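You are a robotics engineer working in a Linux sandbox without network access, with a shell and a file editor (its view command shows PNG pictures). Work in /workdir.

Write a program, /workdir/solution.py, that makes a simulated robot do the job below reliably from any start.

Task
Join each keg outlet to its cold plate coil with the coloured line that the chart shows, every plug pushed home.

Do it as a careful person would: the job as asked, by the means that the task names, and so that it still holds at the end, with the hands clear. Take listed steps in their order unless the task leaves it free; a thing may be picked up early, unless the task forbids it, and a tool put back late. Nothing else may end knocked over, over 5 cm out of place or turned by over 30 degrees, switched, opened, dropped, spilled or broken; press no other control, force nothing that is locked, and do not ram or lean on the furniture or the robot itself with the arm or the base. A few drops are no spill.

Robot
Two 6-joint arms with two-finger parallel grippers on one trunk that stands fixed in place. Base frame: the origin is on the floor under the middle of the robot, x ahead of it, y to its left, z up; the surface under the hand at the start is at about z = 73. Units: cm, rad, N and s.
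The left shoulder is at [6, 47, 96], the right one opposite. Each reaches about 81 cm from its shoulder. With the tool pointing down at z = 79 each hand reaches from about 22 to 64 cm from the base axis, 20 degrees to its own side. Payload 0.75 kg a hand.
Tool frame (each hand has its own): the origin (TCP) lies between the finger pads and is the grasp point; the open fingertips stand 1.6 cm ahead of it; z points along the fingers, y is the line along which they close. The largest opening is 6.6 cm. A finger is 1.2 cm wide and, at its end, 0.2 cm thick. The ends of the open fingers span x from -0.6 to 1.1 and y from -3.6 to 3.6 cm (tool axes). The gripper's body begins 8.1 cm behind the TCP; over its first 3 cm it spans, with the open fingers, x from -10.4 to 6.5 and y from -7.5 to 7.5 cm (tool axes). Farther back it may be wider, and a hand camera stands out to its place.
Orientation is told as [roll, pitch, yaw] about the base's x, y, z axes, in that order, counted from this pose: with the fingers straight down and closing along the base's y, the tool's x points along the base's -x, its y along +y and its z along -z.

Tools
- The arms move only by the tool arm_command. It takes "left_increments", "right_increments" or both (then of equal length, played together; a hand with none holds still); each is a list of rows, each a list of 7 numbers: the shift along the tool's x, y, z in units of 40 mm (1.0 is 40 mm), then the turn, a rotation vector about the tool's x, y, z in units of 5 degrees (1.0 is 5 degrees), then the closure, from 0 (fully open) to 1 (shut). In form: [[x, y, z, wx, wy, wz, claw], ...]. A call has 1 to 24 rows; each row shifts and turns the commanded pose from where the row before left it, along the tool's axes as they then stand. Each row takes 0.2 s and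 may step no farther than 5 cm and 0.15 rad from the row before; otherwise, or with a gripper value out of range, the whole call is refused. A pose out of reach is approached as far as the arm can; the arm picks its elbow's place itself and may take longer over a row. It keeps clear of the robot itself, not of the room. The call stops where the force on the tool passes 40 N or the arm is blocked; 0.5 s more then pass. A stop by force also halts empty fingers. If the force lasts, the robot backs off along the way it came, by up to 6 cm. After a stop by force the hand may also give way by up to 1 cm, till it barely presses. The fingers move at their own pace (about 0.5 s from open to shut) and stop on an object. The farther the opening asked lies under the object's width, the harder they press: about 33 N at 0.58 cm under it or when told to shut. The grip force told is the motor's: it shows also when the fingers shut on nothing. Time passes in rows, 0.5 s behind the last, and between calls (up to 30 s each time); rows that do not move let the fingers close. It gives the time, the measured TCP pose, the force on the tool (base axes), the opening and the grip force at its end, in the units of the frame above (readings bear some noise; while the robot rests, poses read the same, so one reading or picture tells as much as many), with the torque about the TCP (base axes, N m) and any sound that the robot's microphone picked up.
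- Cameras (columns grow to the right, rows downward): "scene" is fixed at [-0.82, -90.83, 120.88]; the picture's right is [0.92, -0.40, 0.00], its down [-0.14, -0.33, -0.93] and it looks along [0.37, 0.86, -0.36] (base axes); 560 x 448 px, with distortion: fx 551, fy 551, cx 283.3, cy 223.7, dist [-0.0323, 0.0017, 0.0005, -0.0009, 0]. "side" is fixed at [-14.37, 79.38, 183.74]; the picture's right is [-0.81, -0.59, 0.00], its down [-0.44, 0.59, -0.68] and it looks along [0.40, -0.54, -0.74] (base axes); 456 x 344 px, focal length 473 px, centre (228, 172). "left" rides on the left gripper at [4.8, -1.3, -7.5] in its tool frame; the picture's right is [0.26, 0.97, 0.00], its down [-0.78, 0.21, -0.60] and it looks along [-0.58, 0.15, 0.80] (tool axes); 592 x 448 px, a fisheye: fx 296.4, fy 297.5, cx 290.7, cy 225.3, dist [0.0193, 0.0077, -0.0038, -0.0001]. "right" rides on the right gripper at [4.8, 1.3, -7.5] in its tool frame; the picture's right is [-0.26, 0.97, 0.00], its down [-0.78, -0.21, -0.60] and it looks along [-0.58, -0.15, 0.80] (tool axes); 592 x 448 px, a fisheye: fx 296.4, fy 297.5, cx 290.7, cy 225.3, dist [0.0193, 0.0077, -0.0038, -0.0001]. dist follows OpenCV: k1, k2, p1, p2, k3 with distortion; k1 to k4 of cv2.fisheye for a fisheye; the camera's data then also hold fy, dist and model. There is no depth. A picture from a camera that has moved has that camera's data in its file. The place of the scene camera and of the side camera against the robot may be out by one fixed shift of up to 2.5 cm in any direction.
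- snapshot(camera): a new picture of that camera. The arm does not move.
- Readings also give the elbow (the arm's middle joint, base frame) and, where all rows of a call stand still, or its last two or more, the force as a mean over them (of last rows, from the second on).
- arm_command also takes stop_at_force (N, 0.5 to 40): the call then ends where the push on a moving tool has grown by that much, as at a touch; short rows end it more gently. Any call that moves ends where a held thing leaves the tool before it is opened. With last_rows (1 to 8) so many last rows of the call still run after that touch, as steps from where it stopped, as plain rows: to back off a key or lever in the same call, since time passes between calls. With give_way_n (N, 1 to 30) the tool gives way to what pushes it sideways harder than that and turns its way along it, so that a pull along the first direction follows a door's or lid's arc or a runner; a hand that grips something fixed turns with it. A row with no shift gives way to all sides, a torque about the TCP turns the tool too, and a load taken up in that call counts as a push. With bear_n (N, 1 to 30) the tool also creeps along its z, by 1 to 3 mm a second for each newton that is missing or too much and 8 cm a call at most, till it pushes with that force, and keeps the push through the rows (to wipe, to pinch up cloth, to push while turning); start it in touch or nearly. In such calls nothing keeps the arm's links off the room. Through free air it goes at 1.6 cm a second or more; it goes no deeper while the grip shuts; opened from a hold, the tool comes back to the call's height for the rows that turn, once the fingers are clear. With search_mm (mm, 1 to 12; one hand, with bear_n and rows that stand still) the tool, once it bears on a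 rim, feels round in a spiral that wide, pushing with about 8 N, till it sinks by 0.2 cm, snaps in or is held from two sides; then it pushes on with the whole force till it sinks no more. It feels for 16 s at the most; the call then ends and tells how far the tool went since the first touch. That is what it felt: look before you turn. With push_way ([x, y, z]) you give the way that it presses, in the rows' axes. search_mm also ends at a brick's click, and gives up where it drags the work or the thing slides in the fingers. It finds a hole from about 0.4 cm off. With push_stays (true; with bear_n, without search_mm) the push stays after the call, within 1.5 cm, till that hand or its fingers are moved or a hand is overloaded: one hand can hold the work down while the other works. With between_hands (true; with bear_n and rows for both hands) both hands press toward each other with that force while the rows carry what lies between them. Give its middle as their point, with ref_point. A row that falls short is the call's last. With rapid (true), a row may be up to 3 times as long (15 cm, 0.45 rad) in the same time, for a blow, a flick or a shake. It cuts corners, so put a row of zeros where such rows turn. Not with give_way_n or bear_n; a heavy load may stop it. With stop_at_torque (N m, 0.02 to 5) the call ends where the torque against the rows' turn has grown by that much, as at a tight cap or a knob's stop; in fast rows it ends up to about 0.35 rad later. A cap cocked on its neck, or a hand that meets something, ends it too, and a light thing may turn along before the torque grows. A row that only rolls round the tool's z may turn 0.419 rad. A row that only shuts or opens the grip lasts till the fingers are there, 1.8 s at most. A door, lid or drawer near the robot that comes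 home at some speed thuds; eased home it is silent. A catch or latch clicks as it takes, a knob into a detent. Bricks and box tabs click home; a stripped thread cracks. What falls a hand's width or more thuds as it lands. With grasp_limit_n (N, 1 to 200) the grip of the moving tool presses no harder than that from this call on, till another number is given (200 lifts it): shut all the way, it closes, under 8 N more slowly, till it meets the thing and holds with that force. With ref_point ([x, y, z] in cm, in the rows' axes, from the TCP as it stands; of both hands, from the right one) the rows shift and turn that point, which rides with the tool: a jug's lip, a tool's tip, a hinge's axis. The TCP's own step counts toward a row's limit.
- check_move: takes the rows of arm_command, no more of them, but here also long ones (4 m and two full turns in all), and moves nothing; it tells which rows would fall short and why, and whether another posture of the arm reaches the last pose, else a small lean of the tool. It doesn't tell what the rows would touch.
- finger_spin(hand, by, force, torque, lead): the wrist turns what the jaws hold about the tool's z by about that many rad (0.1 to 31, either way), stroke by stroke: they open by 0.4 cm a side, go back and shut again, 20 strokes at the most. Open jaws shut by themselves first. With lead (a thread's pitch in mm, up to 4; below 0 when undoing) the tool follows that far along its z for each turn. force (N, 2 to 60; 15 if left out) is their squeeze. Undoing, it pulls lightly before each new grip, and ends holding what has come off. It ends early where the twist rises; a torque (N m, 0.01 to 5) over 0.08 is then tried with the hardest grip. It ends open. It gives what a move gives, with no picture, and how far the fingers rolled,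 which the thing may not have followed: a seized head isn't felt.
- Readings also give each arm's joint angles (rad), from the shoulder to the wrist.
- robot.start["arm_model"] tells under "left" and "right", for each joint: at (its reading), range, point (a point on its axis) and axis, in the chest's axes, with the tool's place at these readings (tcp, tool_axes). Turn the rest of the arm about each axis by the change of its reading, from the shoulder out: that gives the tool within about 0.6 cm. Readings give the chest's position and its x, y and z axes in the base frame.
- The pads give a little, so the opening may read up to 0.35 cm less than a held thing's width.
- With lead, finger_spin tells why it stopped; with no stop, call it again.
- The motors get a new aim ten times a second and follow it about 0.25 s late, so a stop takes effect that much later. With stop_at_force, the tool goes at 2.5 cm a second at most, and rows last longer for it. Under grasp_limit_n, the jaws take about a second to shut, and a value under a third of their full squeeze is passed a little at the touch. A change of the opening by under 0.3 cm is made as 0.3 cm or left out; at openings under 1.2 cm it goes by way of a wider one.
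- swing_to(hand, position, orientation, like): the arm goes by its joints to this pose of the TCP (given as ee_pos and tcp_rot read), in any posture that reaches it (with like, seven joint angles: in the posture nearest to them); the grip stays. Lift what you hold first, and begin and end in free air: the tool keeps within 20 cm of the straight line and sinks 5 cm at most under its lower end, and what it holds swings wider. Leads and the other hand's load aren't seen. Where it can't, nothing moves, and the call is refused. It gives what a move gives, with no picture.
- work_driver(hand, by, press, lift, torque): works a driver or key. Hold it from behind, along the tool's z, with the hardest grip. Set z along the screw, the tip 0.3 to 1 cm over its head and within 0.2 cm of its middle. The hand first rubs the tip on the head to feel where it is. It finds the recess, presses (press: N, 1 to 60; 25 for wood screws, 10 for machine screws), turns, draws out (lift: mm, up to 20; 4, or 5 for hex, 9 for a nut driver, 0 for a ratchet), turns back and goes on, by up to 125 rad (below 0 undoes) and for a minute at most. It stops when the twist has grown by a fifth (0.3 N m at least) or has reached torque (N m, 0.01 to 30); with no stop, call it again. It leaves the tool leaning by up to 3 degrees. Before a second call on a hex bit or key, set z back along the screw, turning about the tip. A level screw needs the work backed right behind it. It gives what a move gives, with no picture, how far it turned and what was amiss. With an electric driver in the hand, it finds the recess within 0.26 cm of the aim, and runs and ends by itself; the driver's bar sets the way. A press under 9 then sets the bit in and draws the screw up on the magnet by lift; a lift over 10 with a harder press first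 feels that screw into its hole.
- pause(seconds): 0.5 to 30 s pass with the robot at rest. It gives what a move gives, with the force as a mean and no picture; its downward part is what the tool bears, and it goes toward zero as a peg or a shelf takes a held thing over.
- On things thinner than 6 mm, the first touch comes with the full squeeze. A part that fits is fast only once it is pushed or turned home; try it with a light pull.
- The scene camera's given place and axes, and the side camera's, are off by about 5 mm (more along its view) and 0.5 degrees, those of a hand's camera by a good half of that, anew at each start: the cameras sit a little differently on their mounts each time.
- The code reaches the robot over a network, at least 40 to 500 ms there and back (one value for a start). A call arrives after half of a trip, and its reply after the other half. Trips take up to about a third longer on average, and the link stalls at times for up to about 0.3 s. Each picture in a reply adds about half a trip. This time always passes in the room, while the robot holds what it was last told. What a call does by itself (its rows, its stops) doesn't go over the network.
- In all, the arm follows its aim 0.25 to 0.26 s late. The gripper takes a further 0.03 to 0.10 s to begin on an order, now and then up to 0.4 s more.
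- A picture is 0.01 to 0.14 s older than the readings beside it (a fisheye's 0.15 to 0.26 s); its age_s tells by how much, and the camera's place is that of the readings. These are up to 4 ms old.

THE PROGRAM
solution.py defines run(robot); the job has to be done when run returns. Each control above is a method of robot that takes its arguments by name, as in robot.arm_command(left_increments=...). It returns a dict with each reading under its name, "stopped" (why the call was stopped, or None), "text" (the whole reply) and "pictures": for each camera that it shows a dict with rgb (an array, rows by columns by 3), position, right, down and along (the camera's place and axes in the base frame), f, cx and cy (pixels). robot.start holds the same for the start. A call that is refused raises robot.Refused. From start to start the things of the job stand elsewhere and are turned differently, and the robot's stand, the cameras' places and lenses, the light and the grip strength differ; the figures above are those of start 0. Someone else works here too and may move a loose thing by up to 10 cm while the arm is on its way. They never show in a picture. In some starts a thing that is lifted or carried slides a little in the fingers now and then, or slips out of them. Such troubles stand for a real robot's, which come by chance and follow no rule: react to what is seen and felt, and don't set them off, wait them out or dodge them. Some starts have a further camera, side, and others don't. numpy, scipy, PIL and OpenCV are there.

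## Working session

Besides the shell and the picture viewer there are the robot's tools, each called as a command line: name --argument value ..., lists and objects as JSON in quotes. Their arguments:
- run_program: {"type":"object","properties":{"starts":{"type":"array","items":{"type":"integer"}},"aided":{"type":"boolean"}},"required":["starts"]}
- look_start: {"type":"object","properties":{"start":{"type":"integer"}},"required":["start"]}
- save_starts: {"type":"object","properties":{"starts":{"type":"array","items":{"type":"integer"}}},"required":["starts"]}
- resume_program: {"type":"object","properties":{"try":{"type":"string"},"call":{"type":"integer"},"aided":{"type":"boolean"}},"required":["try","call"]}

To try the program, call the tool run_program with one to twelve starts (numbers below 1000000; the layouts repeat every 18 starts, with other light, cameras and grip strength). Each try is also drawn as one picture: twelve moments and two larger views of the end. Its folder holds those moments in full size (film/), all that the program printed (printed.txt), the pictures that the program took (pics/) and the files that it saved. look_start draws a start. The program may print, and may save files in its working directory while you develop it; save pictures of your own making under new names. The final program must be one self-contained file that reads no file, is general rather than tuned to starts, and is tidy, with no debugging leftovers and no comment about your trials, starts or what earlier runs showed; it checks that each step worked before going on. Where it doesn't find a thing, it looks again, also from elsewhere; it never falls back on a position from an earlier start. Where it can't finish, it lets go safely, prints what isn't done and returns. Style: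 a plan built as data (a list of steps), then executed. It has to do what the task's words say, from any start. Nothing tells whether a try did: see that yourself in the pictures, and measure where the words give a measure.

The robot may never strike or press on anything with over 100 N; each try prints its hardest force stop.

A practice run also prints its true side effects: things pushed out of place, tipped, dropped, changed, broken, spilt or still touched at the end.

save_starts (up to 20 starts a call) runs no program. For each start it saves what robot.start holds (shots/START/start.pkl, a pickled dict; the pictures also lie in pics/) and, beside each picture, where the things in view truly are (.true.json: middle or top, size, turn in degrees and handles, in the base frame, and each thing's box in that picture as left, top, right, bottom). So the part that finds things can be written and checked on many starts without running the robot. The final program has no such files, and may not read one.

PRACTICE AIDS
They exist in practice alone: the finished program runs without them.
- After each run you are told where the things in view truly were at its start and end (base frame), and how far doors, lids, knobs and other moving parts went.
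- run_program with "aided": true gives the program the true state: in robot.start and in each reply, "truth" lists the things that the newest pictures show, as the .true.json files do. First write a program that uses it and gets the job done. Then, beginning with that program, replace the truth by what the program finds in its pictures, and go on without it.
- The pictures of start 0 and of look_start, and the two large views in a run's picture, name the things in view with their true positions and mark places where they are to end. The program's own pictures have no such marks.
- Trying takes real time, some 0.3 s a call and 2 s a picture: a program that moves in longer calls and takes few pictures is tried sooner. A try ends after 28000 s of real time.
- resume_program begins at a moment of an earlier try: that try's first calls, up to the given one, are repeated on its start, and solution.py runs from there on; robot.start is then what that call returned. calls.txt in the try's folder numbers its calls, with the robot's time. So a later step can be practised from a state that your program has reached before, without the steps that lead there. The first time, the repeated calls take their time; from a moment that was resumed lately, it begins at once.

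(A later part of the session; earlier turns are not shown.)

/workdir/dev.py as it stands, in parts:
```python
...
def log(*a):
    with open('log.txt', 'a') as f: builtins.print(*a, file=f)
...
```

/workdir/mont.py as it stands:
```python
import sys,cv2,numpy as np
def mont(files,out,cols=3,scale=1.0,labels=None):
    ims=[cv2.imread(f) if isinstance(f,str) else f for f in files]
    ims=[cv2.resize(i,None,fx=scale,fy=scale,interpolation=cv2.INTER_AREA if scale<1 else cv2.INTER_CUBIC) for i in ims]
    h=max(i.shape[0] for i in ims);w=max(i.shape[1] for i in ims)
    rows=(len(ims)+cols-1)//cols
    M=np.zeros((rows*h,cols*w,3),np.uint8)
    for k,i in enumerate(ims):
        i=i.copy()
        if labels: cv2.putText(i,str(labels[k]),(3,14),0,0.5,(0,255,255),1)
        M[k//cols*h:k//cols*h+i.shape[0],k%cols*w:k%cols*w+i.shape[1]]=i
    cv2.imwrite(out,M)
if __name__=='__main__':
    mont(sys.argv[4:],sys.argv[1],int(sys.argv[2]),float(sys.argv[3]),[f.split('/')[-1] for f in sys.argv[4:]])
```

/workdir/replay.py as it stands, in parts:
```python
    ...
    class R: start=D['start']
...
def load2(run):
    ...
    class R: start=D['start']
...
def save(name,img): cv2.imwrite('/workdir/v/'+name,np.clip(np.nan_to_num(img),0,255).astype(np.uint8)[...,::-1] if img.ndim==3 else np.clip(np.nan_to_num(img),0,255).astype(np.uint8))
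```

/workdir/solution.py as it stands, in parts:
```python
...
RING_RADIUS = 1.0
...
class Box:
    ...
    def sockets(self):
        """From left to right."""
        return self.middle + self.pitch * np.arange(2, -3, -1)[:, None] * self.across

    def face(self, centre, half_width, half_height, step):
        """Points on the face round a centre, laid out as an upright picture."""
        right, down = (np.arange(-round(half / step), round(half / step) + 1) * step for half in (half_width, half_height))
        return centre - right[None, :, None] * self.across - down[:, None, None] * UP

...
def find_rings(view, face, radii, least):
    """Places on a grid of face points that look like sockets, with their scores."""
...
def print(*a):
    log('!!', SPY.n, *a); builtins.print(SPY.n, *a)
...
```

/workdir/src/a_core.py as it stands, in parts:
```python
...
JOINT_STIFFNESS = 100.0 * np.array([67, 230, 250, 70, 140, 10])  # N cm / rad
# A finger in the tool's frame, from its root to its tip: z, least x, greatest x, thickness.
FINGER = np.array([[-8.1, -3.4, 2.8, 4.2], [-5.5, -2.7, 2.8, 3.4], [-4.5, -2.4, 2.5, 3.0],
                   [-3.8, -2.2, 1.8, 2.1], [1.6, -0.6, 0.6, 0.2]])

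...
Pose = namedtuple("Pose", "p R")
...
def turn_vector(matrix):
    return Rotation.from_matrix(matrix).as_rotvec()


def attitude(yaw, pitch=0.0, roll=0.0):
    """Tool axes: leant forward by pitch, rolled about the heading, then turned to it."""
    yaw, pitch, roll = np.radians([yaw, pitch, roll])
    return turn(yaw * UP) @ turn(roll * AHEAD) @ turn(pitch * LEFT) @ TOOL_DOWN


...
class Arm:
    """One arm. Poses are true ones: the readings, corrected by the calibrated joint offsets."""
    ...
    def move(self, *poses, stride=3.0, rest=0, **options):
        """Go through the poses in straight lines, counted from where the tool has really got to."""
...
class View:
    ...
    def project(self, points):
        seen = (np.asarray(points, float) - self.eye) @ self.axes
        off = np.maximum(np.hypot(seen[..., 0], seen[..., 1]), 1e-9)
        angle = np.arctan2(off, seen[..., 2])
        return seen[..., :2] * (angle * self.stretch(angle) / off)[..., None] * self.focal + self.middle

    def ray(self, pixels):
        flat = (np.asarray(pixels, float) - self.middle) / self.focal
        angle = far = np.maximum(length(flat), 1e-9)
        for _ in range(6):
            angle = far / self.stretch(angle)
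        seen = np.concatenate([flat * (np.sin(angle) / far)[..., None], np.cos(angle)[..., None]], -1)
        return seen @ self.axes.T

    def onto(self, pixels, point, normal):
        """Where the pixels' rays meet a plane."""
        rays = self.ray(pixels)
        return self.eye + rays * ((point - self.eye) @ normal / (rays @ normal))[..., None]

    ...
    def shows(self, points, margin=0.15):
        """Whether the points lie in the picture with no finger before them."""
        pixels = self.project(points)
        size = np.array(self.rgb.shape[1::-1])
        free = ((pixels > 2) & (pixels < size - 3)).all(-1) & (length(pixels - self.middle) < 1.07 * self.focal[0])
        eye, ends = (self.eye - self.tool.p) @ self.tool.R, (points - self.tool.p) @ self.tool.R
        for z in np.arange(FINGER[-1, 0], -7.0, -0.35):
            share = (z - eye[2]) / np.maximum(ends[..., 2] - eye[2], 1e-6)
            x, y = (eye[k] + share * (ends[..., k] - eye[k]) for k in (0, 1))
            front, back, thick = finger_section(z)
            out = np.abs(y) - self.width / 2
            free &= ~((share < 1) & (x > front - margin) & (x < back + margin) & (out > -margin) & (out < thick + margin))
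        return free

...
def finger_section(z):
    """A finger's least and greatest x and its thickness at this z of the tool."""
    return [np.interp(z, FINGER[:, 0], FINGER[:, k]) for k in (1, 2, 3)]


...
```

View /workdir/v/a.png

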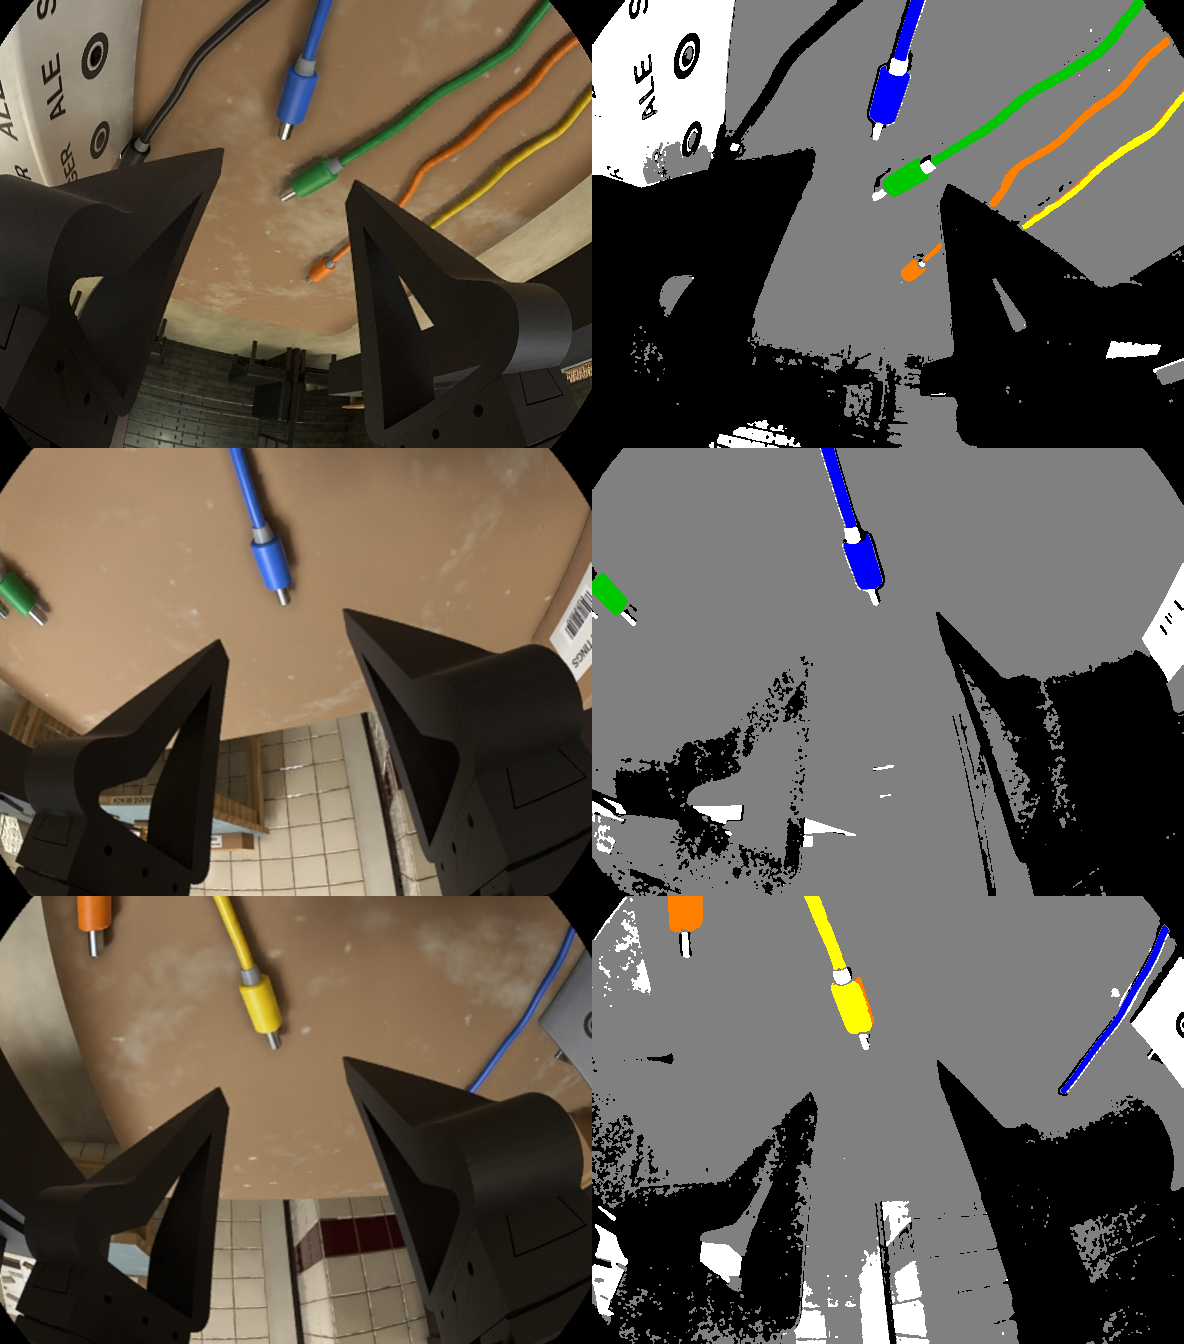

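View /workdir/v/b.png

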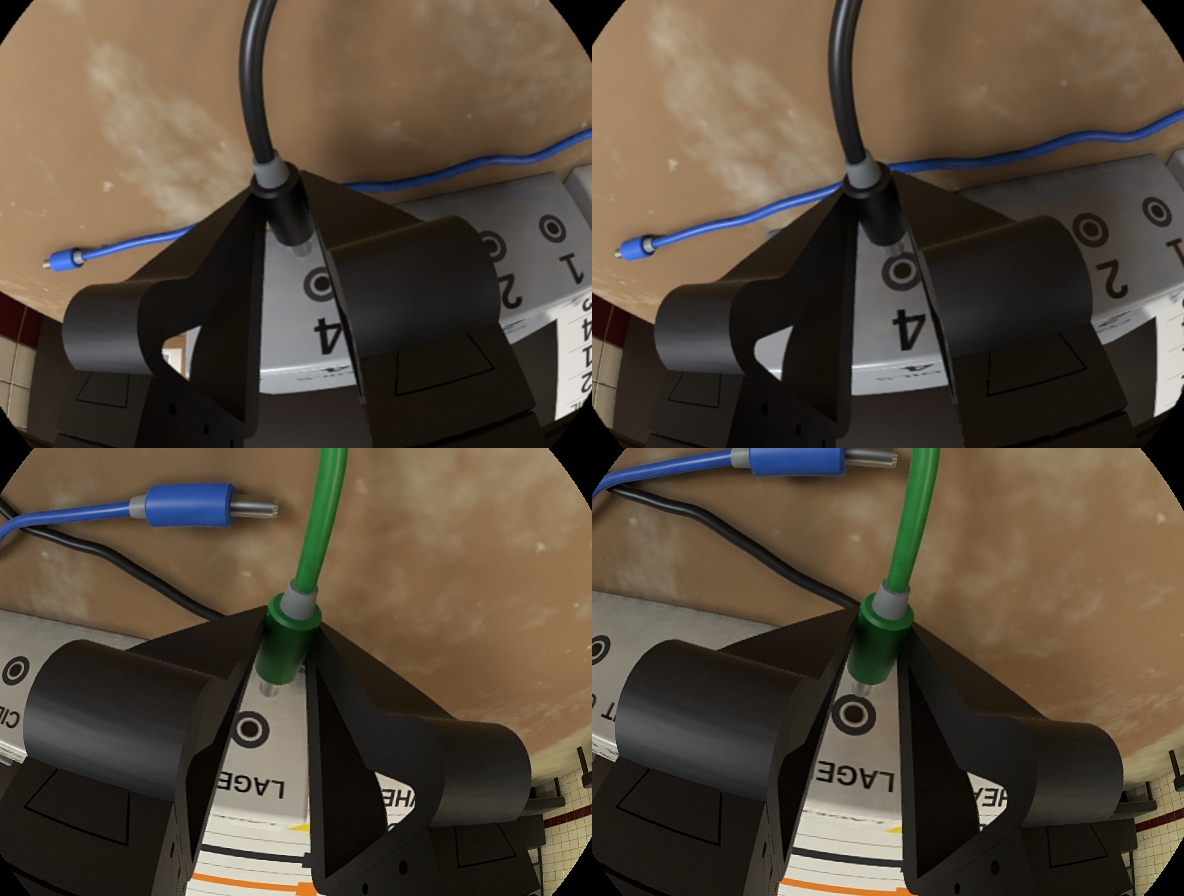

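```bash
cd /workdir && cat src/a_core.py > solution.py && cat >> solution.py <<'EOF'
def run(robot):
    np.set_printoptions(precision=2, suppress=True, linewidth=200)
    out=open('log.txt','w')
    arm=Arm(robot,'right',[])
    arm.move(Pose(np.array([32,-25,90.]),attitude(0)),rest=2)
    def chk(*poses):
        path=[arm.reading,*poses]
        rows=[[*map(float, a.R.T @ (b.p - a.p) / 4), *map(float, np.degrees(turn_vector(a.R.T @ b.R)) / 5), 0.55] for a,b in zip(path,path[1:])]
        return robot.check_move(right_increments=rows)
    r=chk(Pose(np.array([32,-25,80.]),attitude(-90,-18)),Pose(np.array([32,-25,75.]),attitude(-90,-18))); print(r)
    r=chk(Pose(np.array([23,-30,85.]),attitude(-100,-18)),Pose(np.array([23,-30,75.]),attitude(-100,-18))); print(r)
    for yaw,pitch,roll in ((-90,-18,0),(-110,-18,0),(-70,-18,0),(-90,0,0),(90,0,0),(0,-18,0),(-90,-18,10),(-90,-18,-10),(-90,-18,20),(-90,-18,-20)):
        for y in (-44,-36,-28,-20,-10,0):
            poses=[Pose(np.array([34,y,88.]),attitude(yaw/2,pitch,roll))]+[Pose(np.array([x,y,74.9]),attitude(yaw,pitch,roll)) for x in range(34,15,-1)]
            r=chk(*poses)
            print(yaw,pitch,roll,y,r['text'][:330].replace('\n',' | '),file=out)
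EOF
cat > t13.py <<'EOF'
from replay import *
arms,V,boxes,table=load2('015_start0')
W={v.n:v for v in V}
ims=[]
for n,b,k in ((40,1,3),(42,1,3),(279,0,0),(281,0,0)):
    v=W[n]; box=boxes[b]; m=box.sockets[k]
    print(v.shows(m,0.0),v.shows(m,-0.1),v.project(m),(v.eye-v.tool.p)@v.tool.R)
    sh=v.shows; 
    px=np.stack(np.meshgrid(np.arange(592),np.arange(448)),-1).astype(float)
    free=v.shows(v.eye+30*v.ray(px),0.0)
    im=v.rgb.astype(float)*1.5; im[~free]+=[60,0,0]; ims.append(im)
    v.shows=lambda *a:True
    print(find_rings(v,box.face(m,2.8,2.8,0.04),[RING_RADIUS],0.3)[:2],m)
save('a.png',np.vstack([np.hstack(ims[:2]),np.hstack(ims[2:])]))
EOF
python t13.py
```

```text
False False [321.06 281.34] [ 5.22  1.66 -7.63]
[(array([ 53.13, -25.24,  77.71]), 0.47674790024757385)] [ 53.13 -25.21  77.58]
False False [308.89 268.23] [ 5.22  1.67 -7.63]
[(array([ 53.13, -25.19,  77.72]), 0.6566188931465149)] [ 53.13 -25.21  77.58]
False False [249.6  279.98] [ 4.69 -1.04 -7.41]
[(array([53.72, 18.72, 77.63]), 0.38300666213035583)] [53.72 18.66 77.58]
False True [261.96 264.88] [ 4.69 -1.03 -7.41]
[(array([53.72, 18.71, 77.64]), 0.7177073955535889)] [53.72 18.66 77.58]
```

run_program --starts '[0]' --aided true

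```text
start 0: the program ran to its end; ended at 7 s after 63 calls; force stops 0; side effects: none; picture: runs/016_start0/film.png
truly, at the start (base frame, cm): green beer line middle [34.9, -8.5, 73.4]; green line plug middle [40.8, 21.1, 73.8], turned -23.0 degrees; green line plug middle [34.3, -38.8, 73.8], turned 180.0 degrees; orange beer line middle [30.6, 2.2, 73.5]; orange line plug middle [34.3, 32.3, 73.8], turned 178.0 degrees; orange line plug middle [22.9, -27.1, 73.8], turned -21.0 degrees; black beer line middle [48.7, 3.4, 73.4]; black line plug middle [54.9, 33.1, 73.8], turned 173.0 degrees; black line plug middle [44.2, -26.5, 73.8], turned 174.0 degrees; yellow beer line middle [29.8, -6.3, 73.4]; yellow line plug middle [29.8, 24.0, 73.9], turned -158.0 degrees; yellow line plug middle [31.9, -36.5, 73.9], turned -27.0 degrees; blue beer line middle [51.0, -13.6, 73.5]; blue line plug middle [45.0, 15.5, 73.8], turned -143.0 degrees; blue line plug middle [51.2, -43.9, 73.8], turned -1.0 degrees; line chart middle [77.6, 24.3, 86.3], turned -86.0 degrees
truly, at the end (base frame, cm): green beer line middle [34.9, -8.5, 73.4]; green line plug middle [40.8, 21.1, 73.8], turned -23.0 degrees; green line plug middle [34.3, -38.8, 73.8], turned 180.0 degrees; orange beer line middle [30.6, 2.2, 73.5]; orange line plug middle [34.3, 32.3, 73.8], turned 178.0 degrees; orange line plug middle [22.9, -27.1, 73.8], turned -21.0 degrees; black beer line middle [48.7, 3.4, 73.4]; black line plug middle [54.9, 33.1, 73.8], turned 173.0 degrees; black line plug middle [44.2, -26.5, 73.8], turned 174.0 degrees; yellow beer line middle [29.8, -6.3, 73.4]; yellow line plug middle [29.8, 24.0, 73.9], turned -158.0 degrees; yellow line plug middle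 [31.9, -36.5, 73.9], turned -27.0 degrees; blue beer line middle [51.0, -13.6, 73.5]; blue line plug middle [45.0, 15.5, 73.8], turned -143.0 degrees; blue line plug middle [51.2, -43.9, 73.8], turned -1.0 degrees; line chart middle [77.6, 24.3, 86.3], turned -86.0 degrees
he last pose from here; it does with the tool turned by [0.052, 0.244, -0.07] rad about the base axes)", 'truth': [{'name': 'green beer line', 'centre': [34.9, -8.5, 73.4], 'corners': [[39.8, 18.8, 73.8], [34.3, -36.3, 73.8], [34.3, -36.3, 73.8], [39.8, 18.8, 73.8]], 'top_z': 73.8}, {'name': 'green line plug', 'centre': [40.8, 21.1, 73.8], 'size': [1.6, 1.6, 5.4], 'yaw': -23.0, 'tilt': 90, 'foot_top_z': [73.0, 74.6]}, {'name': 'green line plug', 'centre': [34.3, -38.8, 73.8], 'size': [1.6, 1.6, 5.4], 'yaw': 180.0, 'tilt': 90, 'foot_top_z': [73.0, 74.6]}, {'name': 'orange beer line', 'centre': [30.6, 2.2, 73.5], 'corners': [[34.3, 29.8, 73.8], [23.8, -24.7, 73.8], [23.8, -24.7, 73.8], [34.3, 29.8, 73.8]], 'top_z': 73.9}, {'name': 'orange line plug', 'centre': [34.3, 32.3, 73.8], 'size': [1.6, 1.6, 5.4], 'yaw': 178.0, 'tilt': 90, 'foot_top_z': [72.8, 74.8]}, {'name': 'orange line plug', 'centre': [22.9, -27.1, 73.8], 'size': [1.6, 1.6, 5.4], 'yaw': -21.0, 'tilt': 90, 'foot_top_z': [72.8, 74.8]}, {'name': 'black beer line', 'centre': [48.7, 3.4, 73.4], 'corners': [[54.4, 30.6, 73.8], [44.4, -24.0, 73.8], [44.4, -24.0, 73.8], [54.4, 30.6, 73.8]], 'top_z': 73.8}, {'name': 'black line plug', 'centre': [54.9, 33.1, 73.8], 'size': [1.6, 1.6, 5.4], 'yaw': 173.0, 'tilt': 90, 'foot_top_z': [73.0, 74.6]}, {'name': 'black line plug', 'centre': [44.2, -26.5, 73.8], 'size': [1.6, 1.6, 5.4], 'yaw': 174.0, 'tilt': 90, 'foot_top_z': [73.0, 74.6]}, {'name': 'yellow beer line', 'centre': [29.8, -6.3, 73.4], 'corners': [[29.6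, 21.5, 73.7], [29.6, 21.5, 73.7], [31.7, -34.1, 73.7], [31.7, -34.1, 73.7]], 'top_z': 73.7}, {'name': 'yellow line plug', 'centre': [29.8, 24.0, 73.9], 'size': [1.6, 1.6, 5.4], 'yaw': -158.0, 'tilt': 94, 'foot_top_z': [72.8, 75.0]}, {'name': 'yellow line plug', 'centre': [31.9, -36.5, 73.9], 'size': [1.6, 1.6, 5.4], 'yaw': -27.0, 'tilt': 94, 'foot_top_z': [72.8, 75.0]}, {'name': 'blue beer line', 'centre': [51.0, -13.6, 73.5], 'corners': [[46.1, 13.2, 73.9], [46.1, 13.2, 73.9], [51.2, -41.4, 73.8], [51.2, -41.4, 73.8]], 'top_z': 74.0}, {'name': 'blue line plug', 'centre': [45.0, 15.5, 73.8], 'size': [1.6, 1.6, 5.4], 'yaw': -143.0, 'tilt': 87, 'foot_top_z': [72.7, 74.9]}, {'name': 'blue line plug', 'centre': [51.2, -43.9, 73.8], 'size': [1.6, 1.6, 5.4], 'yaw': -1.0, 'tilt': 90, 'foot_top_z': [72.9, 74.7]}, {'name': 'line chart', 'centre': [77.6, 24.3, 86.3], 'size': [42.0, 19.3, 26.5], 'yaw': -86.0, 'tilt': 0, 'foot_top_z': [73.0, 99.5]}], 'pictures': {}}
```

View /workdir/v/a.png

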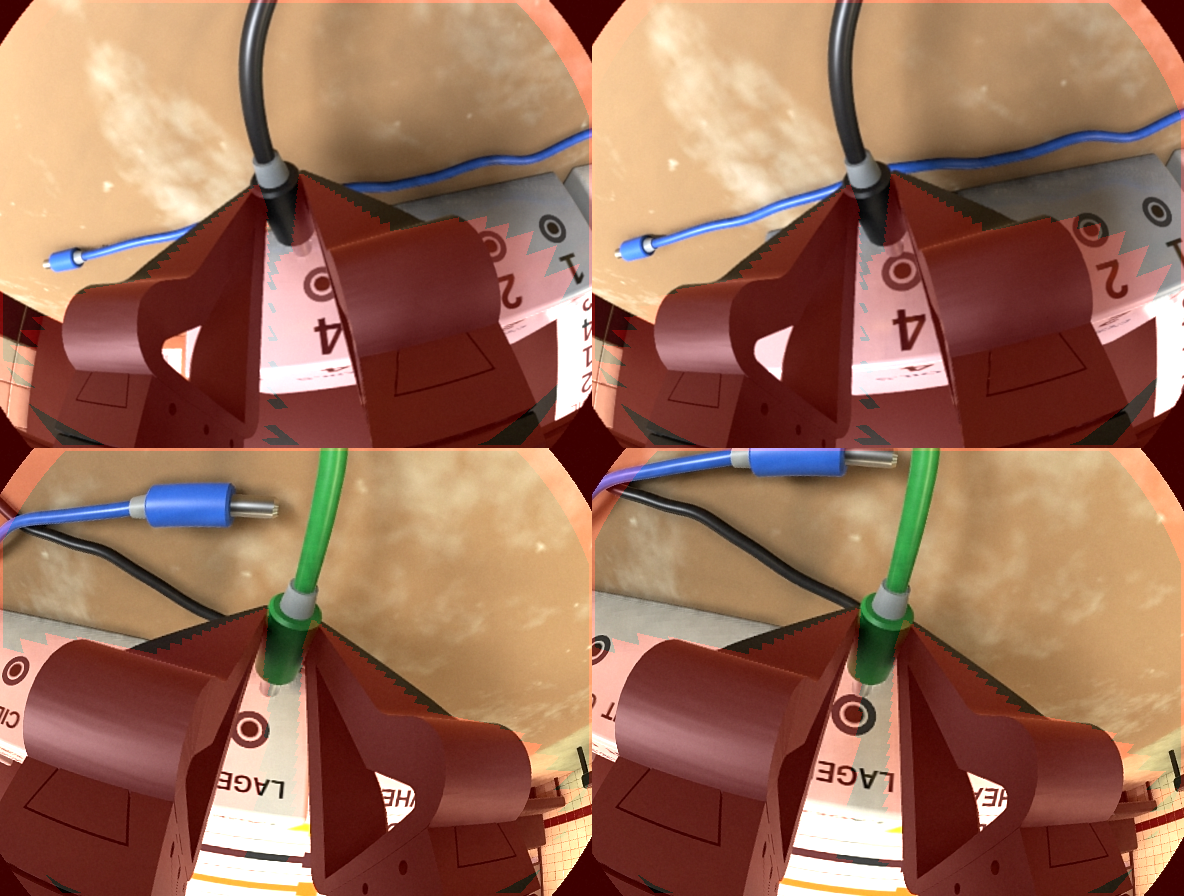

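```bash
cd /workdir && head -c 700 runs/016_start0/printed.txt; echo; grep -o "^.\{0,420\}" runs/016_start0/printed.txt | tail -1; python - <<'EOF'
import re
for l in open('/workdir/runs/016_start0/log.txt'):
    print(l[:170].strip())
EOF
cat > t13.py <<'EOF'
from replay import *
arms,V,boxes,table=load2('015_start0')
W={v.n:v for v in V}
for n,s,pxs in ((40,1,[(303,175),(312,220),(322,260),(340,310),(362,390)]),(40,-1,[(264,230),(262,300),(258,420)]),(279,-1,[(262,180),(240,240),(218,300),(200,360)]),(279,1,[(309,220),(312,300),(316,420)])):
    v=W[n]
    P=v.onto(np.array(pxs,float),v.tool.p+s*v.width/2*v.tool.R[:,1],v.tool.R[:,1])
    print(n,s,((P-v.tool.p)@v.tool.R)[:,[2,0]].tolist().__repr__()[:0],((P-v.tool.p)@v.tool.R)[:,[2,0]].ravel())
EOF
python t13.py
```

```text
{'stopped': None, 'text': 'every row is in reach', 'every row is in reach': '', 'truth': [{'name': 'green beer line', 'centre': [34.9, -8.5, 73.4], 'corners': [[39.8, 18.8, 73.8], [34.3, -36.3, 73.8], [34.3, -36.3, 73.8], [39.8, 18.8, 73.8]], 'top_z': 73.8}, {'name': 'green line plug', 'centre': [40.8, 21.1, 73.8], 'size': [1.6, 1.6, 5.4], 'yaw': -23.0, 'tilt': 90, 'foot_top_z': [73.0, 74.6]}, {'name': 'green line plug', 'centre': [34.3, -38.8, 73.8], 'size': [1.6, 1.6, 5.4], 'yaw': 180.0, 'tilt': 90, 'foot_top_z': [73.0, 74.6]}, {'name': 'orange beer line', 'centre': [30.6, 2.2, 73.5], 'corners': [[34.3, 29.8, 73.8], [23.8, -24.7, 73.8], [23.8, -24.7, 73.8], [34.3, 29.8, 73.8]], 'top_z': 73
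{'stopped': None, 'text': "right hand would fall short: row 2 (row 2: the arm would meet the robot's body; short by 5.5 cm and 0.0 rad; no clear posture reaches the last pose from here; it does with the tool turned by [0.052, 0.244, -0.07] rad about the base axes)", 'right hand would fall short': "row 2 (row 2: the arm would meet the robot's body; short by 5.5 cm and 0.0 rad; no clear posture reaches the last pose fr
-90 -18 0 -44 right hand would fall short: row 12, 13, 14, 15, 16, 17, 18, 19, 20 (row 12: the arm would meet the robot's body; short by 1.2 cm and 0.0 rad; no clear post
-90 -18 0 -36 right hand would fall short: row 12, 13, 14, 15, 16, 17, 18, 19, 20 (row 12: the arm would meet the robot's body; short by 1.2 cm and 0.0 rad; no clear post
-90 -18 0 -28 right hand would fall short: row 12, 13, 14, 15, 16, 17, 18, 19, 20 (row 12: the arm would meet the robot's body; short by 1.1 cm and 0.0 rad; no clear post
-90 -18 0 -20 right hand would fall short: row 12, 13, 14, 15, 16, 17, 18, 19, 20 (row 12: the arm would meet the robot's body; short by 1.1 cm and 0.0 rad; no clear post
-90 -18 0 -10 right hand would fall short: row 12, 13, 14, 15, 16, 17, 18, 19, 20 (row 12: the arm would meet the robot's body; short by 1.0 cm and 0.0 rad; no clear post
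-90 -18 0 0 right hand would fall short: row 2, 12, 13, 14, 15, 16, 17, 18, 19, 20 (row 2: joint 2 at its end (1 is at the shoulder); short by 1.1 cm and 0.07 rad; no cle
-110 -18 0 -44 right hand would fall short: row 12, 13, 14, 15, 16, 17, 18, 19, 20 (row 12: the arm would meet the robot's body; short by 0.5 cm and 0.0 rad; no clear pos
-110 -18 0 -36 right hand would fall short: row 12, 13, 14, 15, 16, 17, 18, 19, 20 (row 12: the arm would meet the robot's body; short by 0.4 cm and 0.0 rad; no clear pos
-110 -18 0 -28 right hand would fall short: row 12, 13, 14, 15, 16, 17, 18, 19, 20 (row 12: the arm would meet the robot's body; short by 0.4 cm and 0.0 rad; no clear pos
-110 -18 0 -20 right hand would fall short: row 12, 13, 14, 15, 16, 17, 18, 19, 20 (row 12: the arm would meet the robot's body; short by 0.4 cm and 0.0 rad; no clear pos
-110 -18 0 -10 right hand would fall short: row 13, 14, 15, 16, 17, 18, 19, 20 (row 13: the arm would meet the robot's body; short by 1.2 cm and 0.0 rad; no clear posture
-110 -18 0 0 right hand would fall short: row 2, 3, 4, 10, 11, 12, 13, 14, 15, 16, 17, 18, 19, 20 (row 2: joint 2 at its end (1 is at the shoulder); short by 3.7 cm and 0
-70 -18 0 -44 right hand would fall short: row 11, 12, 13, 14, 15, 16, 17, 18, 19, 20 (row 11: the arm would meet the robot's body; short by 1.2 cm and 0.0 rad; no clear
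-70 -18 0 -36 right hand would fall short: row 11, 12, 13, 14, 15, 16, 17, 18, 19, 20 (row 11: the arm would meet the robot's body; short by 1.2 cm and 0.0 rad; no clear
-70 -18 0 -28 right hand would fall short: row 11, 12, 13, 14, 15, 16, 17, 18, 19, 20 (row 11: the arm would meet the robot's body; short by 1.2 cm and 0.0 rad; no clear
-70 -18 0 -20 right hand would fall short: row 11, 12, 13, 14, 15, 16, 17, 18, 19, 20 (row 11: the arm would meet the robot's body; short by 1.1 cm and 0.0 rad; no clear
-70 -18 0 -10 right hand would fall short: row 11, 12, 13, 14, 15, 16, 17, 18, 19, 20 (row 11: the arm would meet the robot's body; short by 1.1 cm and 0.0 rad; no clear
-70 -18 0 0 right hand would fall short: row 11, 12, 13, 14, 15, 16, 17, 18, 19, 20 (row 11: the arm would meet the robot's body; short by 0.9 cm and 0.0 rad; no clear po
-90 0 0 -44 right hand would fall short: row 12, 13, 14, 15, 16, 17, 18, 19, 20 (row 12: the arm would meet the robot's body; short by 1.3 cm and 0.0 rad; no clear postur
-90 0 0 -36 right hand would fall short: row 12, 13, 14, 15, 16, 17, 18, 19, 20 (row 12: the arm would meet the robot's body; short by 1.2 cm and 0.0 rad; no clear postur
-90 0 0 -28 right hand would fall short: row 12, 13, 14, 15, 16, 17, 18, 19, 20 (row 12: the arm would meet the robot's body; short by 1.1 cm and 0.0 rad; no clear postur
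-90 0 0 -20 right hand would fall short: row 12, 13, 14, 15, 16, 17, 18, 19, 20 (row 12: the arm would meet the robot's body; short by 1.1 cm and 0.0 rad; no clear postur
-90 0 0 -10 right hand would fall short: row 12, 13, 14, 15, 16, 17, 18, 19, 20 (row 12: the arm would meet the robot's body; short by 1.1 cm and 0.0 rad; no clear postur
-90 0 0 0 right hand would fall short: row 12, 13, 14, 15, 16, 17, 18, 19, 20 (row 12: the arm would meet the robot's body; short by 1.0 cm and 0.0 rad; no clear posture
90 0 0 -44 right hand would fall short: row 12, 13, 14, 15, 16, 17, 18, 19, 20 (row 12: the arm would meet the robot's body; short by 1.3 cm and 0.0 rad; no clear posture
90 0 0 -36 right hand would fall short: row 12, 13, 14, 15, 16, 17, 18, 19, 20 (row 12: the arm would meet the robot's body; short by 1.2 cm and 0.0 rad; no clear posture
90 0 0 -28 right hand would fall short: row 12, 13, 14, 15, 16, 17, 18, 19, 20 (row 12: the arm would meet the robot's body; short by 1.1 cm and 0.0 rad; no clear posture
90 0 0 -20 right hand would fall short: row 12, 13, 14, 15, 16, 17, 18, 19, 20 (row 12: the arm would meet the robot's body; short by 1.1 cm and 0.0 rad; no clear posture
90 0 0 -10 right hand would fall short: row 12, 13, 14, 15, 16, 17, 18, 19, 20 (row 12: the arm would meet the robot's body; short by 1.1 cm and 0.0 rad; no clear posture
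90 0 0 0 right hand would fall short: row 12, 13, 14, 15, 16, 17, 18, 19, 20 (row 12: the arm would meet the robot's body; short by 1.0 cm and 0.0 rad; no clear posture r
0 -18 0 -44 right hand would fall short: row 2, 3, 4, 5, 6, 10, 11, 12, 13, 14, 15, 16, 17, 18, 19, 20 (row 2: the arm can't take that pose from this posture; short by 1.
0 -18 0 -36 right hand would fall short: row 10, 11, 12, 13, 14, 15, 16, 17, 18, 19, 20 (row 10: the arm would meet the robot's body; short by 0.4 cm and 0.0 rad; no clea
0 -18 0 -28 right hand would fall short: row 11, 12, 13, 14, 15, 16, 17, 18, 19, 20 (row 11: the arm would meet the robot's body; short by 1.2 cm and 0.0 rad; no clear po
0 -18 0 -20 right hand would fall short: row 11, 12, 13, 14, 15, 16, 17, 18, 19, 20 (row 11: the arm would meet the robot's body; short by 1.2 cm and 0.0 rad; no clear po
0 -18 0 -10 right hand would fall short: row 11, 12, 13, 14, 15, 16, 17, 18, 19, 20 (row 11: the arm would meet the robot's body; short by 1.2 cm and 0.0 rad; no clear po
0 -18 0 0 right hand would fall short: row 11, 12, 13, 14, 15, 16, 17, 18, 19, 20 (row 11: the arm would meet the robot's body; short by 1.1 cm and 0.0 rad; no clear post
-90 -18 10 -44 right hand would fall short: row 9, 10, 11, 12, 13, 14, 15, 16, 17, 18, 19, 20 (row 9: joint 6 at its end (1 is at the shoulder); short by 1.1 cm and 0.0 r
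-90 -18 10 -36 right hand would fall short: row 10, 11, 12, 13, 14, 15, 16, 17, 18, 19, 20 (row 10: the arm would meet the robot's body; short by 0.7 cm and 0.0 rad; no c
-90 -18 10 -28 right hand would fall short: row 10, 11, 12, 13, 14, 15, 16, 17, 18, 19, 20 (row 10: the arm would meet the robot's body; short by 0.6 cm and 0.0 rad; no c
-90 -18 10 -20 right hand would fall short: row 10, 11, 12, 13, 14, 15, 16, 17, 18, 19, 20 (row 10: the arm would meet the robot's body; short by 0.6 cm and 0.0 rad; no c
-90 -18 10 -10 right hand would fall short: row 10, 11, 12, 13, 14, 15, 16, 17, 18, 19, 20 (row 10: the arm would meet the robot's body; short by 0.6 cm and 0.0 rad; no c
-90 -18 10 0 right hand would fall short: row 10, 11, 12, 13, 14, 15, 16, 17, 18, 19, 20 (row 10: the arm would meet the robot's body; short by 0.5 cm and 0.0 rad; no cle
-90 -18 -10 -44 right hand would fall short: row 13, 14, 15, 16, 17, 18, 19, 20 (row 13: the arm would meet the robot's body; short by 0.8 cm and 0.0 rad; no clear postur
-90 -18 -10 -36 right hand would fall short: row 13, 14, 15, 16, 17, 18, 19, 20 (row 13: the arm would meet the robot's body; short by 0.8 cm and 0.0 rad; no clear postur
-90 -18 -10 -28 right hand would fall short: row 13, 14, 15, 16, 17, 18, 19, 20 (row 13: the arm would meet the robot's body; short by 0.8 cm and 0.0 rad; no clear postur
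-90 -18 -10 -20 right hand would fall short: row 13, 14, 15, 16, 17, 18, 19, 20 (row 13: the arm would meet the robot's body; short by 0.7 cm and 0.0 rad; no clear postur
-90 -18 -10 -10 right hand would fall short: row 13, 14, 15, 16, 17, 18, 19, 20 (row 13: the arm would meet the robot's body; short by 0.7 cm and 0.0 rad; no clear postur
-90 -18 -10 0 right hand would fall short: row 2, 3, 4, 5, 6, 13, 14, 15, 16, 17, 18, 19, 20 (row 2: joint 2 at its end (1 is at the shoulder); short by 10.1 cm and 0.611
-90 -18 20 -44 right hand would fall short: row 2, 3, 4, 5, 6, 7, 8, 9, 10, 11, 12, 13, 14, 15, 16, 17, 18, 19, 20 (row 2: joint 6 at its end (1 is at the shoulder); shor
-90 -18 20 -36 right hand would fall short: row 2, 3, 4, 5, 6, 7, 8, 9, 10, 11, 12, 13, 14, 15, 16, 17, 18, 19, 20 (row 2: joint 6 at its end (1 is at the shoulder); shor
-90 -18 20 -28 right hand would fall short: row 2, 3, 4, 5, 6, 7, 8, 9, 10, 11, 12, 13, 14, 15, 16, 17, 18, 19, 20 (row 2: joint 6 at its end (1 is at the shoulder); shor
-90 -18 20 -20 right hand would fall short: row 2, 3, 4, 5, 6, 7, 8, 9, 10, 11, 12, 13, 14, 15, 16, 17, 18, 19, 20 (row 2: joint 6 at its end (1 is at the shoulder); shor
-90 -18 20 -10 right hand would fall short: row 5, 6, 7, 8, 9, 10, 11, 12, 13, 14, 15, 16, 17, 18, 19, 20 (row 5: joint 6 at its end (1 is at the shoulder); short by 1.2
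-90 -18 20 0 right hand would fall short: row 9, 10, 11, 12, 13, 14, 15, 16, 17, 18, 19, 20 (row 9: the arm would meet the robot's body; short by 0.8 cm and 0.0 rad; no c
-90 -18 -20 -44 right hand would fall short: row 14, 15, 16, 17, 18, 19, 20 (row 14: the arm would meet the robot's body; short by 0.5 cm and 0.0 rad; no clear posture re
-90 -18 -20 -36 right hand would fall short: row 14, 15, 16, 17, 18, 19, 20 (row 14: the arm would meet the robot's body; short by 0.4 cm and 0.0 rad; no clear posture re
-90 -18 -20 -28 right hand would fall short: row 15, 16, 17, 18, 19, 20 (row 15: the arm would meet the robot's body; short by 1.2 cm and 0.0 rad; no clear posture reache
-90 -18 -20 -20 right hand would fall short: row 15, 16, 17, 18, 19, 20 (row 15: the arm would meet the robot's body; short by 1.1 cm and 0.0 rad; no clear posture reache
-90 -18 -20 -10 right hand would fall short: row 15, 16, 17, 18, 19, 20 (row 15: the arm would meet the robot's body; short by 1.0 cm and 0.0 rad; no clear posture reache
-90 -18 -20 0 right hand would fall short: row 1, 2, 3, 4, 5, 6, 7, 8, 9, 15, 16, 17, 18, 19, 20 (row 1: the arm is stretched; short by 2.3 cm and 0.087 rad; no clear pos
40 1  [  3.53  -0.45   2.12  -1.81   1.83  -3.83   5.41 -12.61  17.44 -61.72]
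40 -1  [ 0.21 -0.43 -2.46 -0.81 -5.72 -1.1 ]
279 -1  [  4.38  -1.65 -41.94  34.09 -12.06  10.76  -9.53   9.1 ]
279 1  [-0.42  0.01 -3.21 -0.18 -5.87 -0.3 ]
```

```bash
cd /workdir && python - <<'EOF'
s=open('src/a_core.py').read()
s=s.replace("""# A finger in the tool's frame, from its root to its tip: z, least x, greatest x, thickness.
FINGER = np.array([[-8.1, -3.4, 2.8, 4.2], [-5.5, -2.7, 2.8, 3.4], [-4.5, -2.4, 2.5, 3.0],
                   [-3.8, -2.2, 1.8, 2.1], [1.6, -0.6, 0.6, 0.2]])""",
"""# A finger in the tool's frame, from its root to its tip: z, least and greatest x, inner and outer side.
FINGER = np.array([[-8.1, -3.4, 2.8, 0.6, 4.2], [-5.5, -2.7, 2.6, 0.5, 3.4], [-4.5, -2.4, 2.3, 0.45, 3.0],
                   [-3.8, -2.2, 1.8, 0.4, 2.2], [1.6, -0.6, 0.6, 0.0, 0.3]])""")
s=s.replace("""            front, back, thick = finger_section(z)
            out = np.abs(y) - self.width / 2
            free &= ~((share < 1) & (x > front - margin) & (x < back + margin) & (out > -margin) & (out < thick + margin))""",
"""            front, back, inner, outer = finger_section(z) + margin * np.array([-1, 1, -1, 1])
            out = np.abs(y) - self.width / 2
            free &= ~((share < 1) & (x > front) & (x < back) & (out > inner) & (out < outer))""")
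s=s.replace('''    """A finger's least and greatest x and its thickness at this z of the tool."""
    return [np.interp(z, FINGER[:, 0], FINGER[:, k]) for k in (1, 2, 3)]''','''    return np.array([np.interp(z, FINGER[:, 0], column) for column in FINGER.T[1:]])''')
open('src/a_core.py','w').write(s)
s=open('src/d_grasp.py').read()
s=s.replace("""        front, back, thick = finger_section(z)
        points += product(np.linspace(front, back, 4), np.outer((-1, 1), (opening / 2, opening / 2 + thick)).ravel(), [z])""",
"""        front, back, *sides = finger_section(z)
        points += product(np.linspace(front, back, 4), np.outer((-1, 1), opening / 2 + np.array(sides)).ravel(), [z])""")
open('src/d_grasp.py','w').write(s)
EOF
cat > t13.py <<'EOF'
from replay import *
arms,V,boxes,table=load2('015_start0')
W={v.n:v for v in V}
ims=[]
for n in (42,281,72,171):
    v=W[n]
    px=np.stack(np.meshgrid(np.arange(592),np.arange(448)),-1).astype(float)
    free=v.shows(v.eye+30*v.ray(px),0.0)
    im=v.rgb.astype(float)*1.5; im[~free]+=[60,0,0]; ims.append(im)
save('a.png',np.vstack([np.hstack(ims[:2]),np.hstack(ims[2:])]))
EOF
python t13.py
```

```text
(no output)
```

View /workdir/v/a.png

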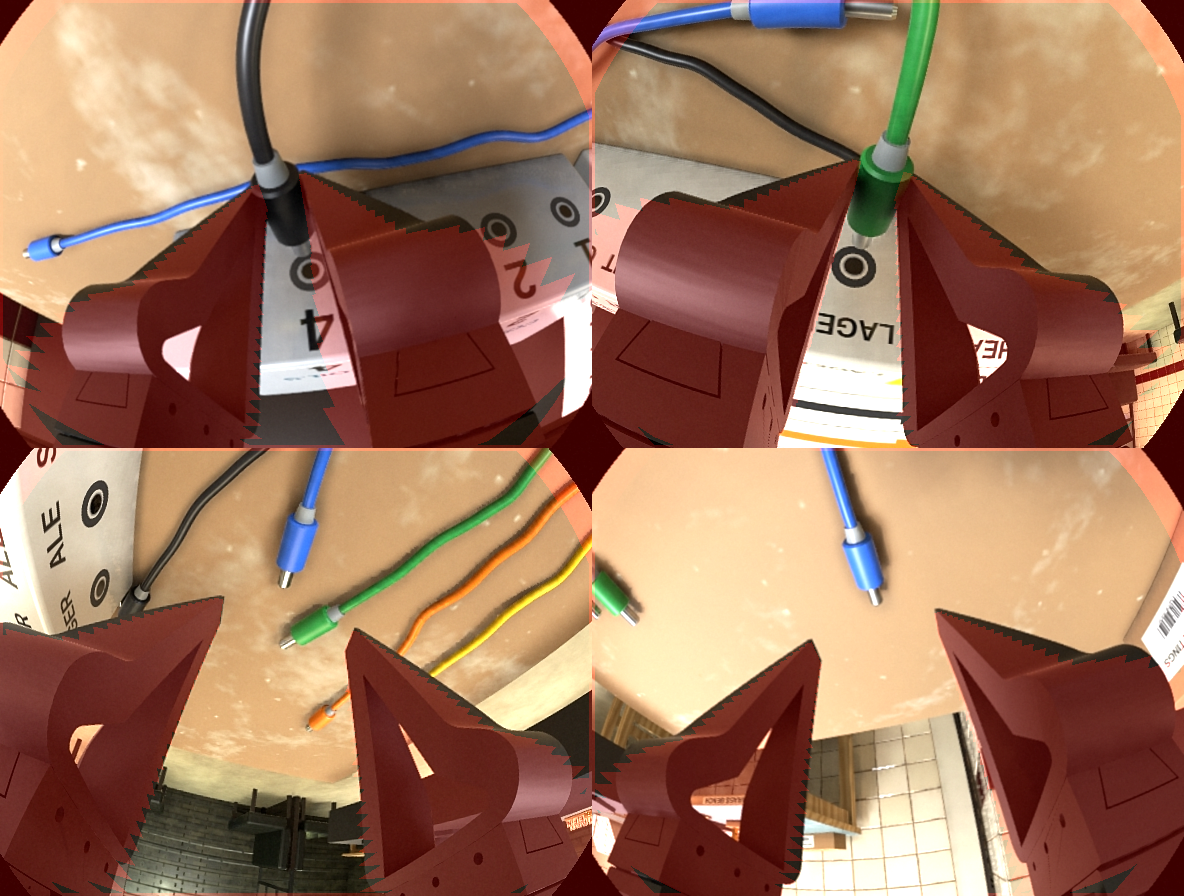

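```bash
cd /workdir && cat > lg.py <<'EOF'
import sys,re
run,a,b=sys.argv[1],int(sys.argv[2]),int(sys.argv[3]); only=sys.argv[4] if len(sys.argv)>4 else None
for l in open(f'/workdir/runs/{run}/log.txt'):
    m=re.match(r'\s*(?:>|!!)?\s*(\d+)',l)
    if m and a<=int(m.group(1))<=b and (not only or re.search(only,l)) and "['choose']" not in l:
        l=re.sub(r'\s+',' ',l).replace("['","").replace("']","").replace("'","").replace(', ',',').replace('[ ','[').replace(' ]',']')
        print(l.strip()[:210])
EOF
python lg.py 015_start0 284 296; python lg.py 015_start0 720 817 '^>|^!!|lay_down|resting' | grep -v "loose_pl\|find_held\|ease"; python lg.py 015_start0 0 900 'enter' | grep -c . ;  python lg.py 015_start0 0 900 'search|snap|pop|since'; ls -la --time-style=full-iso runs/015_start0/pics | sed -n '4p;$p'
```

```text
284 570.1 enter l [50.25,19.52,78.36] F [-2.2 1.2 0.2] w 1.46 [(green,[50.7,19.5,77.4],90)]
285 571.3 enter l [50.52,19.52,78.34] F [-3.3 1.5 0.7] w 1.46 [(green,[51.0,19.5,77.4],90)]
286 572.5 enter l [50.54,19.49,78.33] F [-7.1 3.5 5.7] w 1.46 [(green,[51.0,19.5,77.4],91)]
287 573.7 enter l [50.58,19.46,78.29] F [-9.8 4. 5.5] w 1.46 [(green,[51.0,19.4,77.4],92)]
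288 575.0 ease l [50.58,19.46,78.29] F [-6.3 3.3 3.6] w 1.46 [(green,[51.0,19.4,77.4],92)]
289 576.2 ease l [50.57,19.47,78.28] F [-2.4 1.9 2.3] w 1.46 [(green,[51.0,19.4,77.4],92)]
290 577.4 ease l [50.57,19.48,78.21] F [1.5 -1.3 3.7] w 1.46 [(green,[51.0,19.4,77.3],93)]
291 578.8 ease l [50.44,19.46,78.24] F [-0.3 0.4 -0.7] w 1.46 [(green,[50.9,19.4,77.4],93)]
> 291 ease () -> None
292 581.7 enter l [51.38,19.48,78.3] F [-7.8 4.4 -1.3] w 1.46 [(green,[51.8,19.4,77.4],92)] the left tool went since the first touch: [0.79,0.01,-0.01],stopped in row 12 (left hand): it sank and bears again,or 
> 292 enter (<green L0>) -> [-2.26 1.47 0.53]
293 583.7 push_home l [51.37,19.47,78.3] F [-4.5 -2.3 2.6] w 1.46 [(green,[51.8,19.4,77.4],92)]
294 585.8 push_home l [51.41,19.44,78.31] F [-11. -0.5 -4.8] w 1.46 [(green,[51.8,19.4,77.4],92)]
295 587.4 push_home l [51.53,19.44,78.35] F [-15.8 0.3 -3.6] w 1.46 [(green,[52.0,19.4,77.5],91)]
296 589.0 push_home l [51.95,19.48,78.42] F [-16.1 -1.5 -3.6] w 1.46 [(green,[52.4,19.5,77.5],90)] heard: snap
> 721 touch_down () -> 2.74
!! 721 the orange line in coil 1 from the left: something lies under the fingers
> 724 let_go () -> None
> 724 recover () -> None
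> 733 choose () -> (<black L2>,G(cost 22.1 left [44.54 16.2 74.89] z[0.21 -0.23 -0.95] open 1.4 cord True direct False black[53.69 23.82 73.98] ax[0.42 0.91 -0.] 0.58))
!! 735 the black line in keg outlet 3 from the left: there is no room for the fingers
> 735 recover () -> None
> 745 choose () -> (<black L2>,G(cost 21.0 left [44.9 15.79 74.78] z[0. 0. -1.] open 1.4 cord True direct False black[53.7 23.82 73.98] ax[0.42 0.91 -0.] 0.63))
> 750 aim_grasp (<black L2>) -> G(cost 9.9 left [48.05 11.26 74.89] z[0.16 0.27 -0.95] open 2.0 cord True direct False black[53.7 23.82 73.98] ax[0.42 0.91 -0.] 0.63)
> 754 touch_down () -> -0.09
> 756 pick () -> black[-12.81 0. 5.02] ax[-0.95 0. 0.31] 0.00
> 756 resting_place (<black L2>) -> P[24.27 1.99 74.89]
757 1416.3 lay_down l [25.62,2.48,78.86] F [0. 0.5 1.1] w 0.5 []
758 1417.9 lay_down l [25.43,2.64,77.26] F [0.1 1.1 1.9] w 0.5 [] ["left hand out of reach,approached as far as the arm can: row 5 (row 5: the arm would meet the robots body; short by 0.4 cm and 0.0 rad)"]
> 761 let_go () -> None
> 761 lay_down (<black L2>) -> None
> 770 choose () -> (<black L2>,G(cost 10.4 left [42.23 10.2 74.89] z[0.27 0.14 -0.95] open 2.4 cord False direct True black[42.98 10.6 73.98] ax[0.88 0.47 0.] 0.66))
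!! 772 the black line in keg outlet 3 from the left: the plug is not where it was seen
> 772 recover () -> None
> 781 choose () -> (<black L2>,G(cost 10.4 left [42.26 10.16 74.89] z[0.27 0.15 -0.95] open 2.4 cord False direct True black[43. 10.56 73.98] ax[0.88 0.47 0.] 0.69))
> 783 aim_grasp (<black L2>) -> G(cost 0.0 left [42.44 10.65 74.89] z[0.3 0.08 -0.95] open 3.0 cord False direct True black[43.17 10.85 74.17] ax[0.96 0.25 -0.13] 0.69)
> 787 touch_down () -> -0.11
> 789 pick () -> black[-0.13 -0. 0.69] ax[-0.9 0. 0.43] 0.00
> 792 sight (<black L2>) -> (black[-1.56 -0.04 1.15] ax[-0.86 -0.01 0.5] 0.00,None)
> 794 sight (<black L2>) -> (black[-1.57 -0.03 1.18] ax[-0.86 -0.01 0.5] 0.00,None)
> 796 line_up (<black L2>) -> (black[-1.57 -0.03 1.18] ax[-0.86 -0.01 0.5] 0.00,[53.58 8.69 77.58],0)
> 802 enter (<black L2>) -> [-1.74 2.44 0.68]
> 811 push_home (<black L2>) -> True
> 814 let_go () -> None
!! 817 Not done: the blue line in keg outlet 5 from the left.
!! 817 Not done: the blue line in coil 5 from the left.
!! 817 Not done: the orange line in coil 1 from the left.
!! 817 Not done: the yellow line in coil 3 from the left.
54
53 100.5 push_home r [51.46,-24.0,78.63] F [-14.2 2.2 -4.3] w 1.46 [(black,[52.4,-24.6,77.5],90)] heard: snap
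292 581.7 enter l [51.38,19.48,78.3] F [-7.8 4.4 -1.3] w 1.46 [(green,[51.8,19.4,77.4],92)] the left tool went since the first touch: [0.79,0.01,-0.01],stopped in row 12 (left hand): it sank and bears again,or 
296 589.0 push_home l [51.95,19.48,78.42] F [-16.1 -1.5 -3.6] w 1.46 [(green,[52.4,19.5,77.5],90)] heard: snap
340 662.4 push_home r [51.4,-13.93,78.75] F [-15.4 0.2 -5.6] w 1.43 [(green,[52.3,-14.5,77.6],88)] heard: snap
379 729.5 enter l [51.29,14.45,78.51] F [-8. 4.6 1.9] w 1.43 [(orange,[51.9,14.4,77.5],90)] the left tool went since the first touch: [0.57,0.0,0.03],stopped in row 14 (left hand): it sank and bears again,or is
383 737.2 push_home l [51.76,14.49,78.56] F [-15.8 -1.7 -3.4] w 1.43 [(orange,[52.4,14.5,77.5],89)] heard: snap
466 880.5 enter l [52.04,4.8,78.15] F [-11.1 6. 0.] w 1.46 [(yellow,[52.4,4.5,77.5],90)] the left tool went since the first touch: [0.7,0.01,0.03],heard: snap,stopped in row 24 (left hand): it sank and bears ag
807 1504.7 push_home l [50.73,9.4,78.06] F [-19.6 -3. -1.6] w 1.4 [(black,[52.4,9.5,77.5],89)] heard: snap
-rw-r--r-- 1 agent agent    270 1970-01-01 00:00:00.000000000 +0000 000_left.json
-rw-r--r-- 1 agent agent 334051 1970-01-01 00:00:00.000000000 +0000 854_left.png
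```

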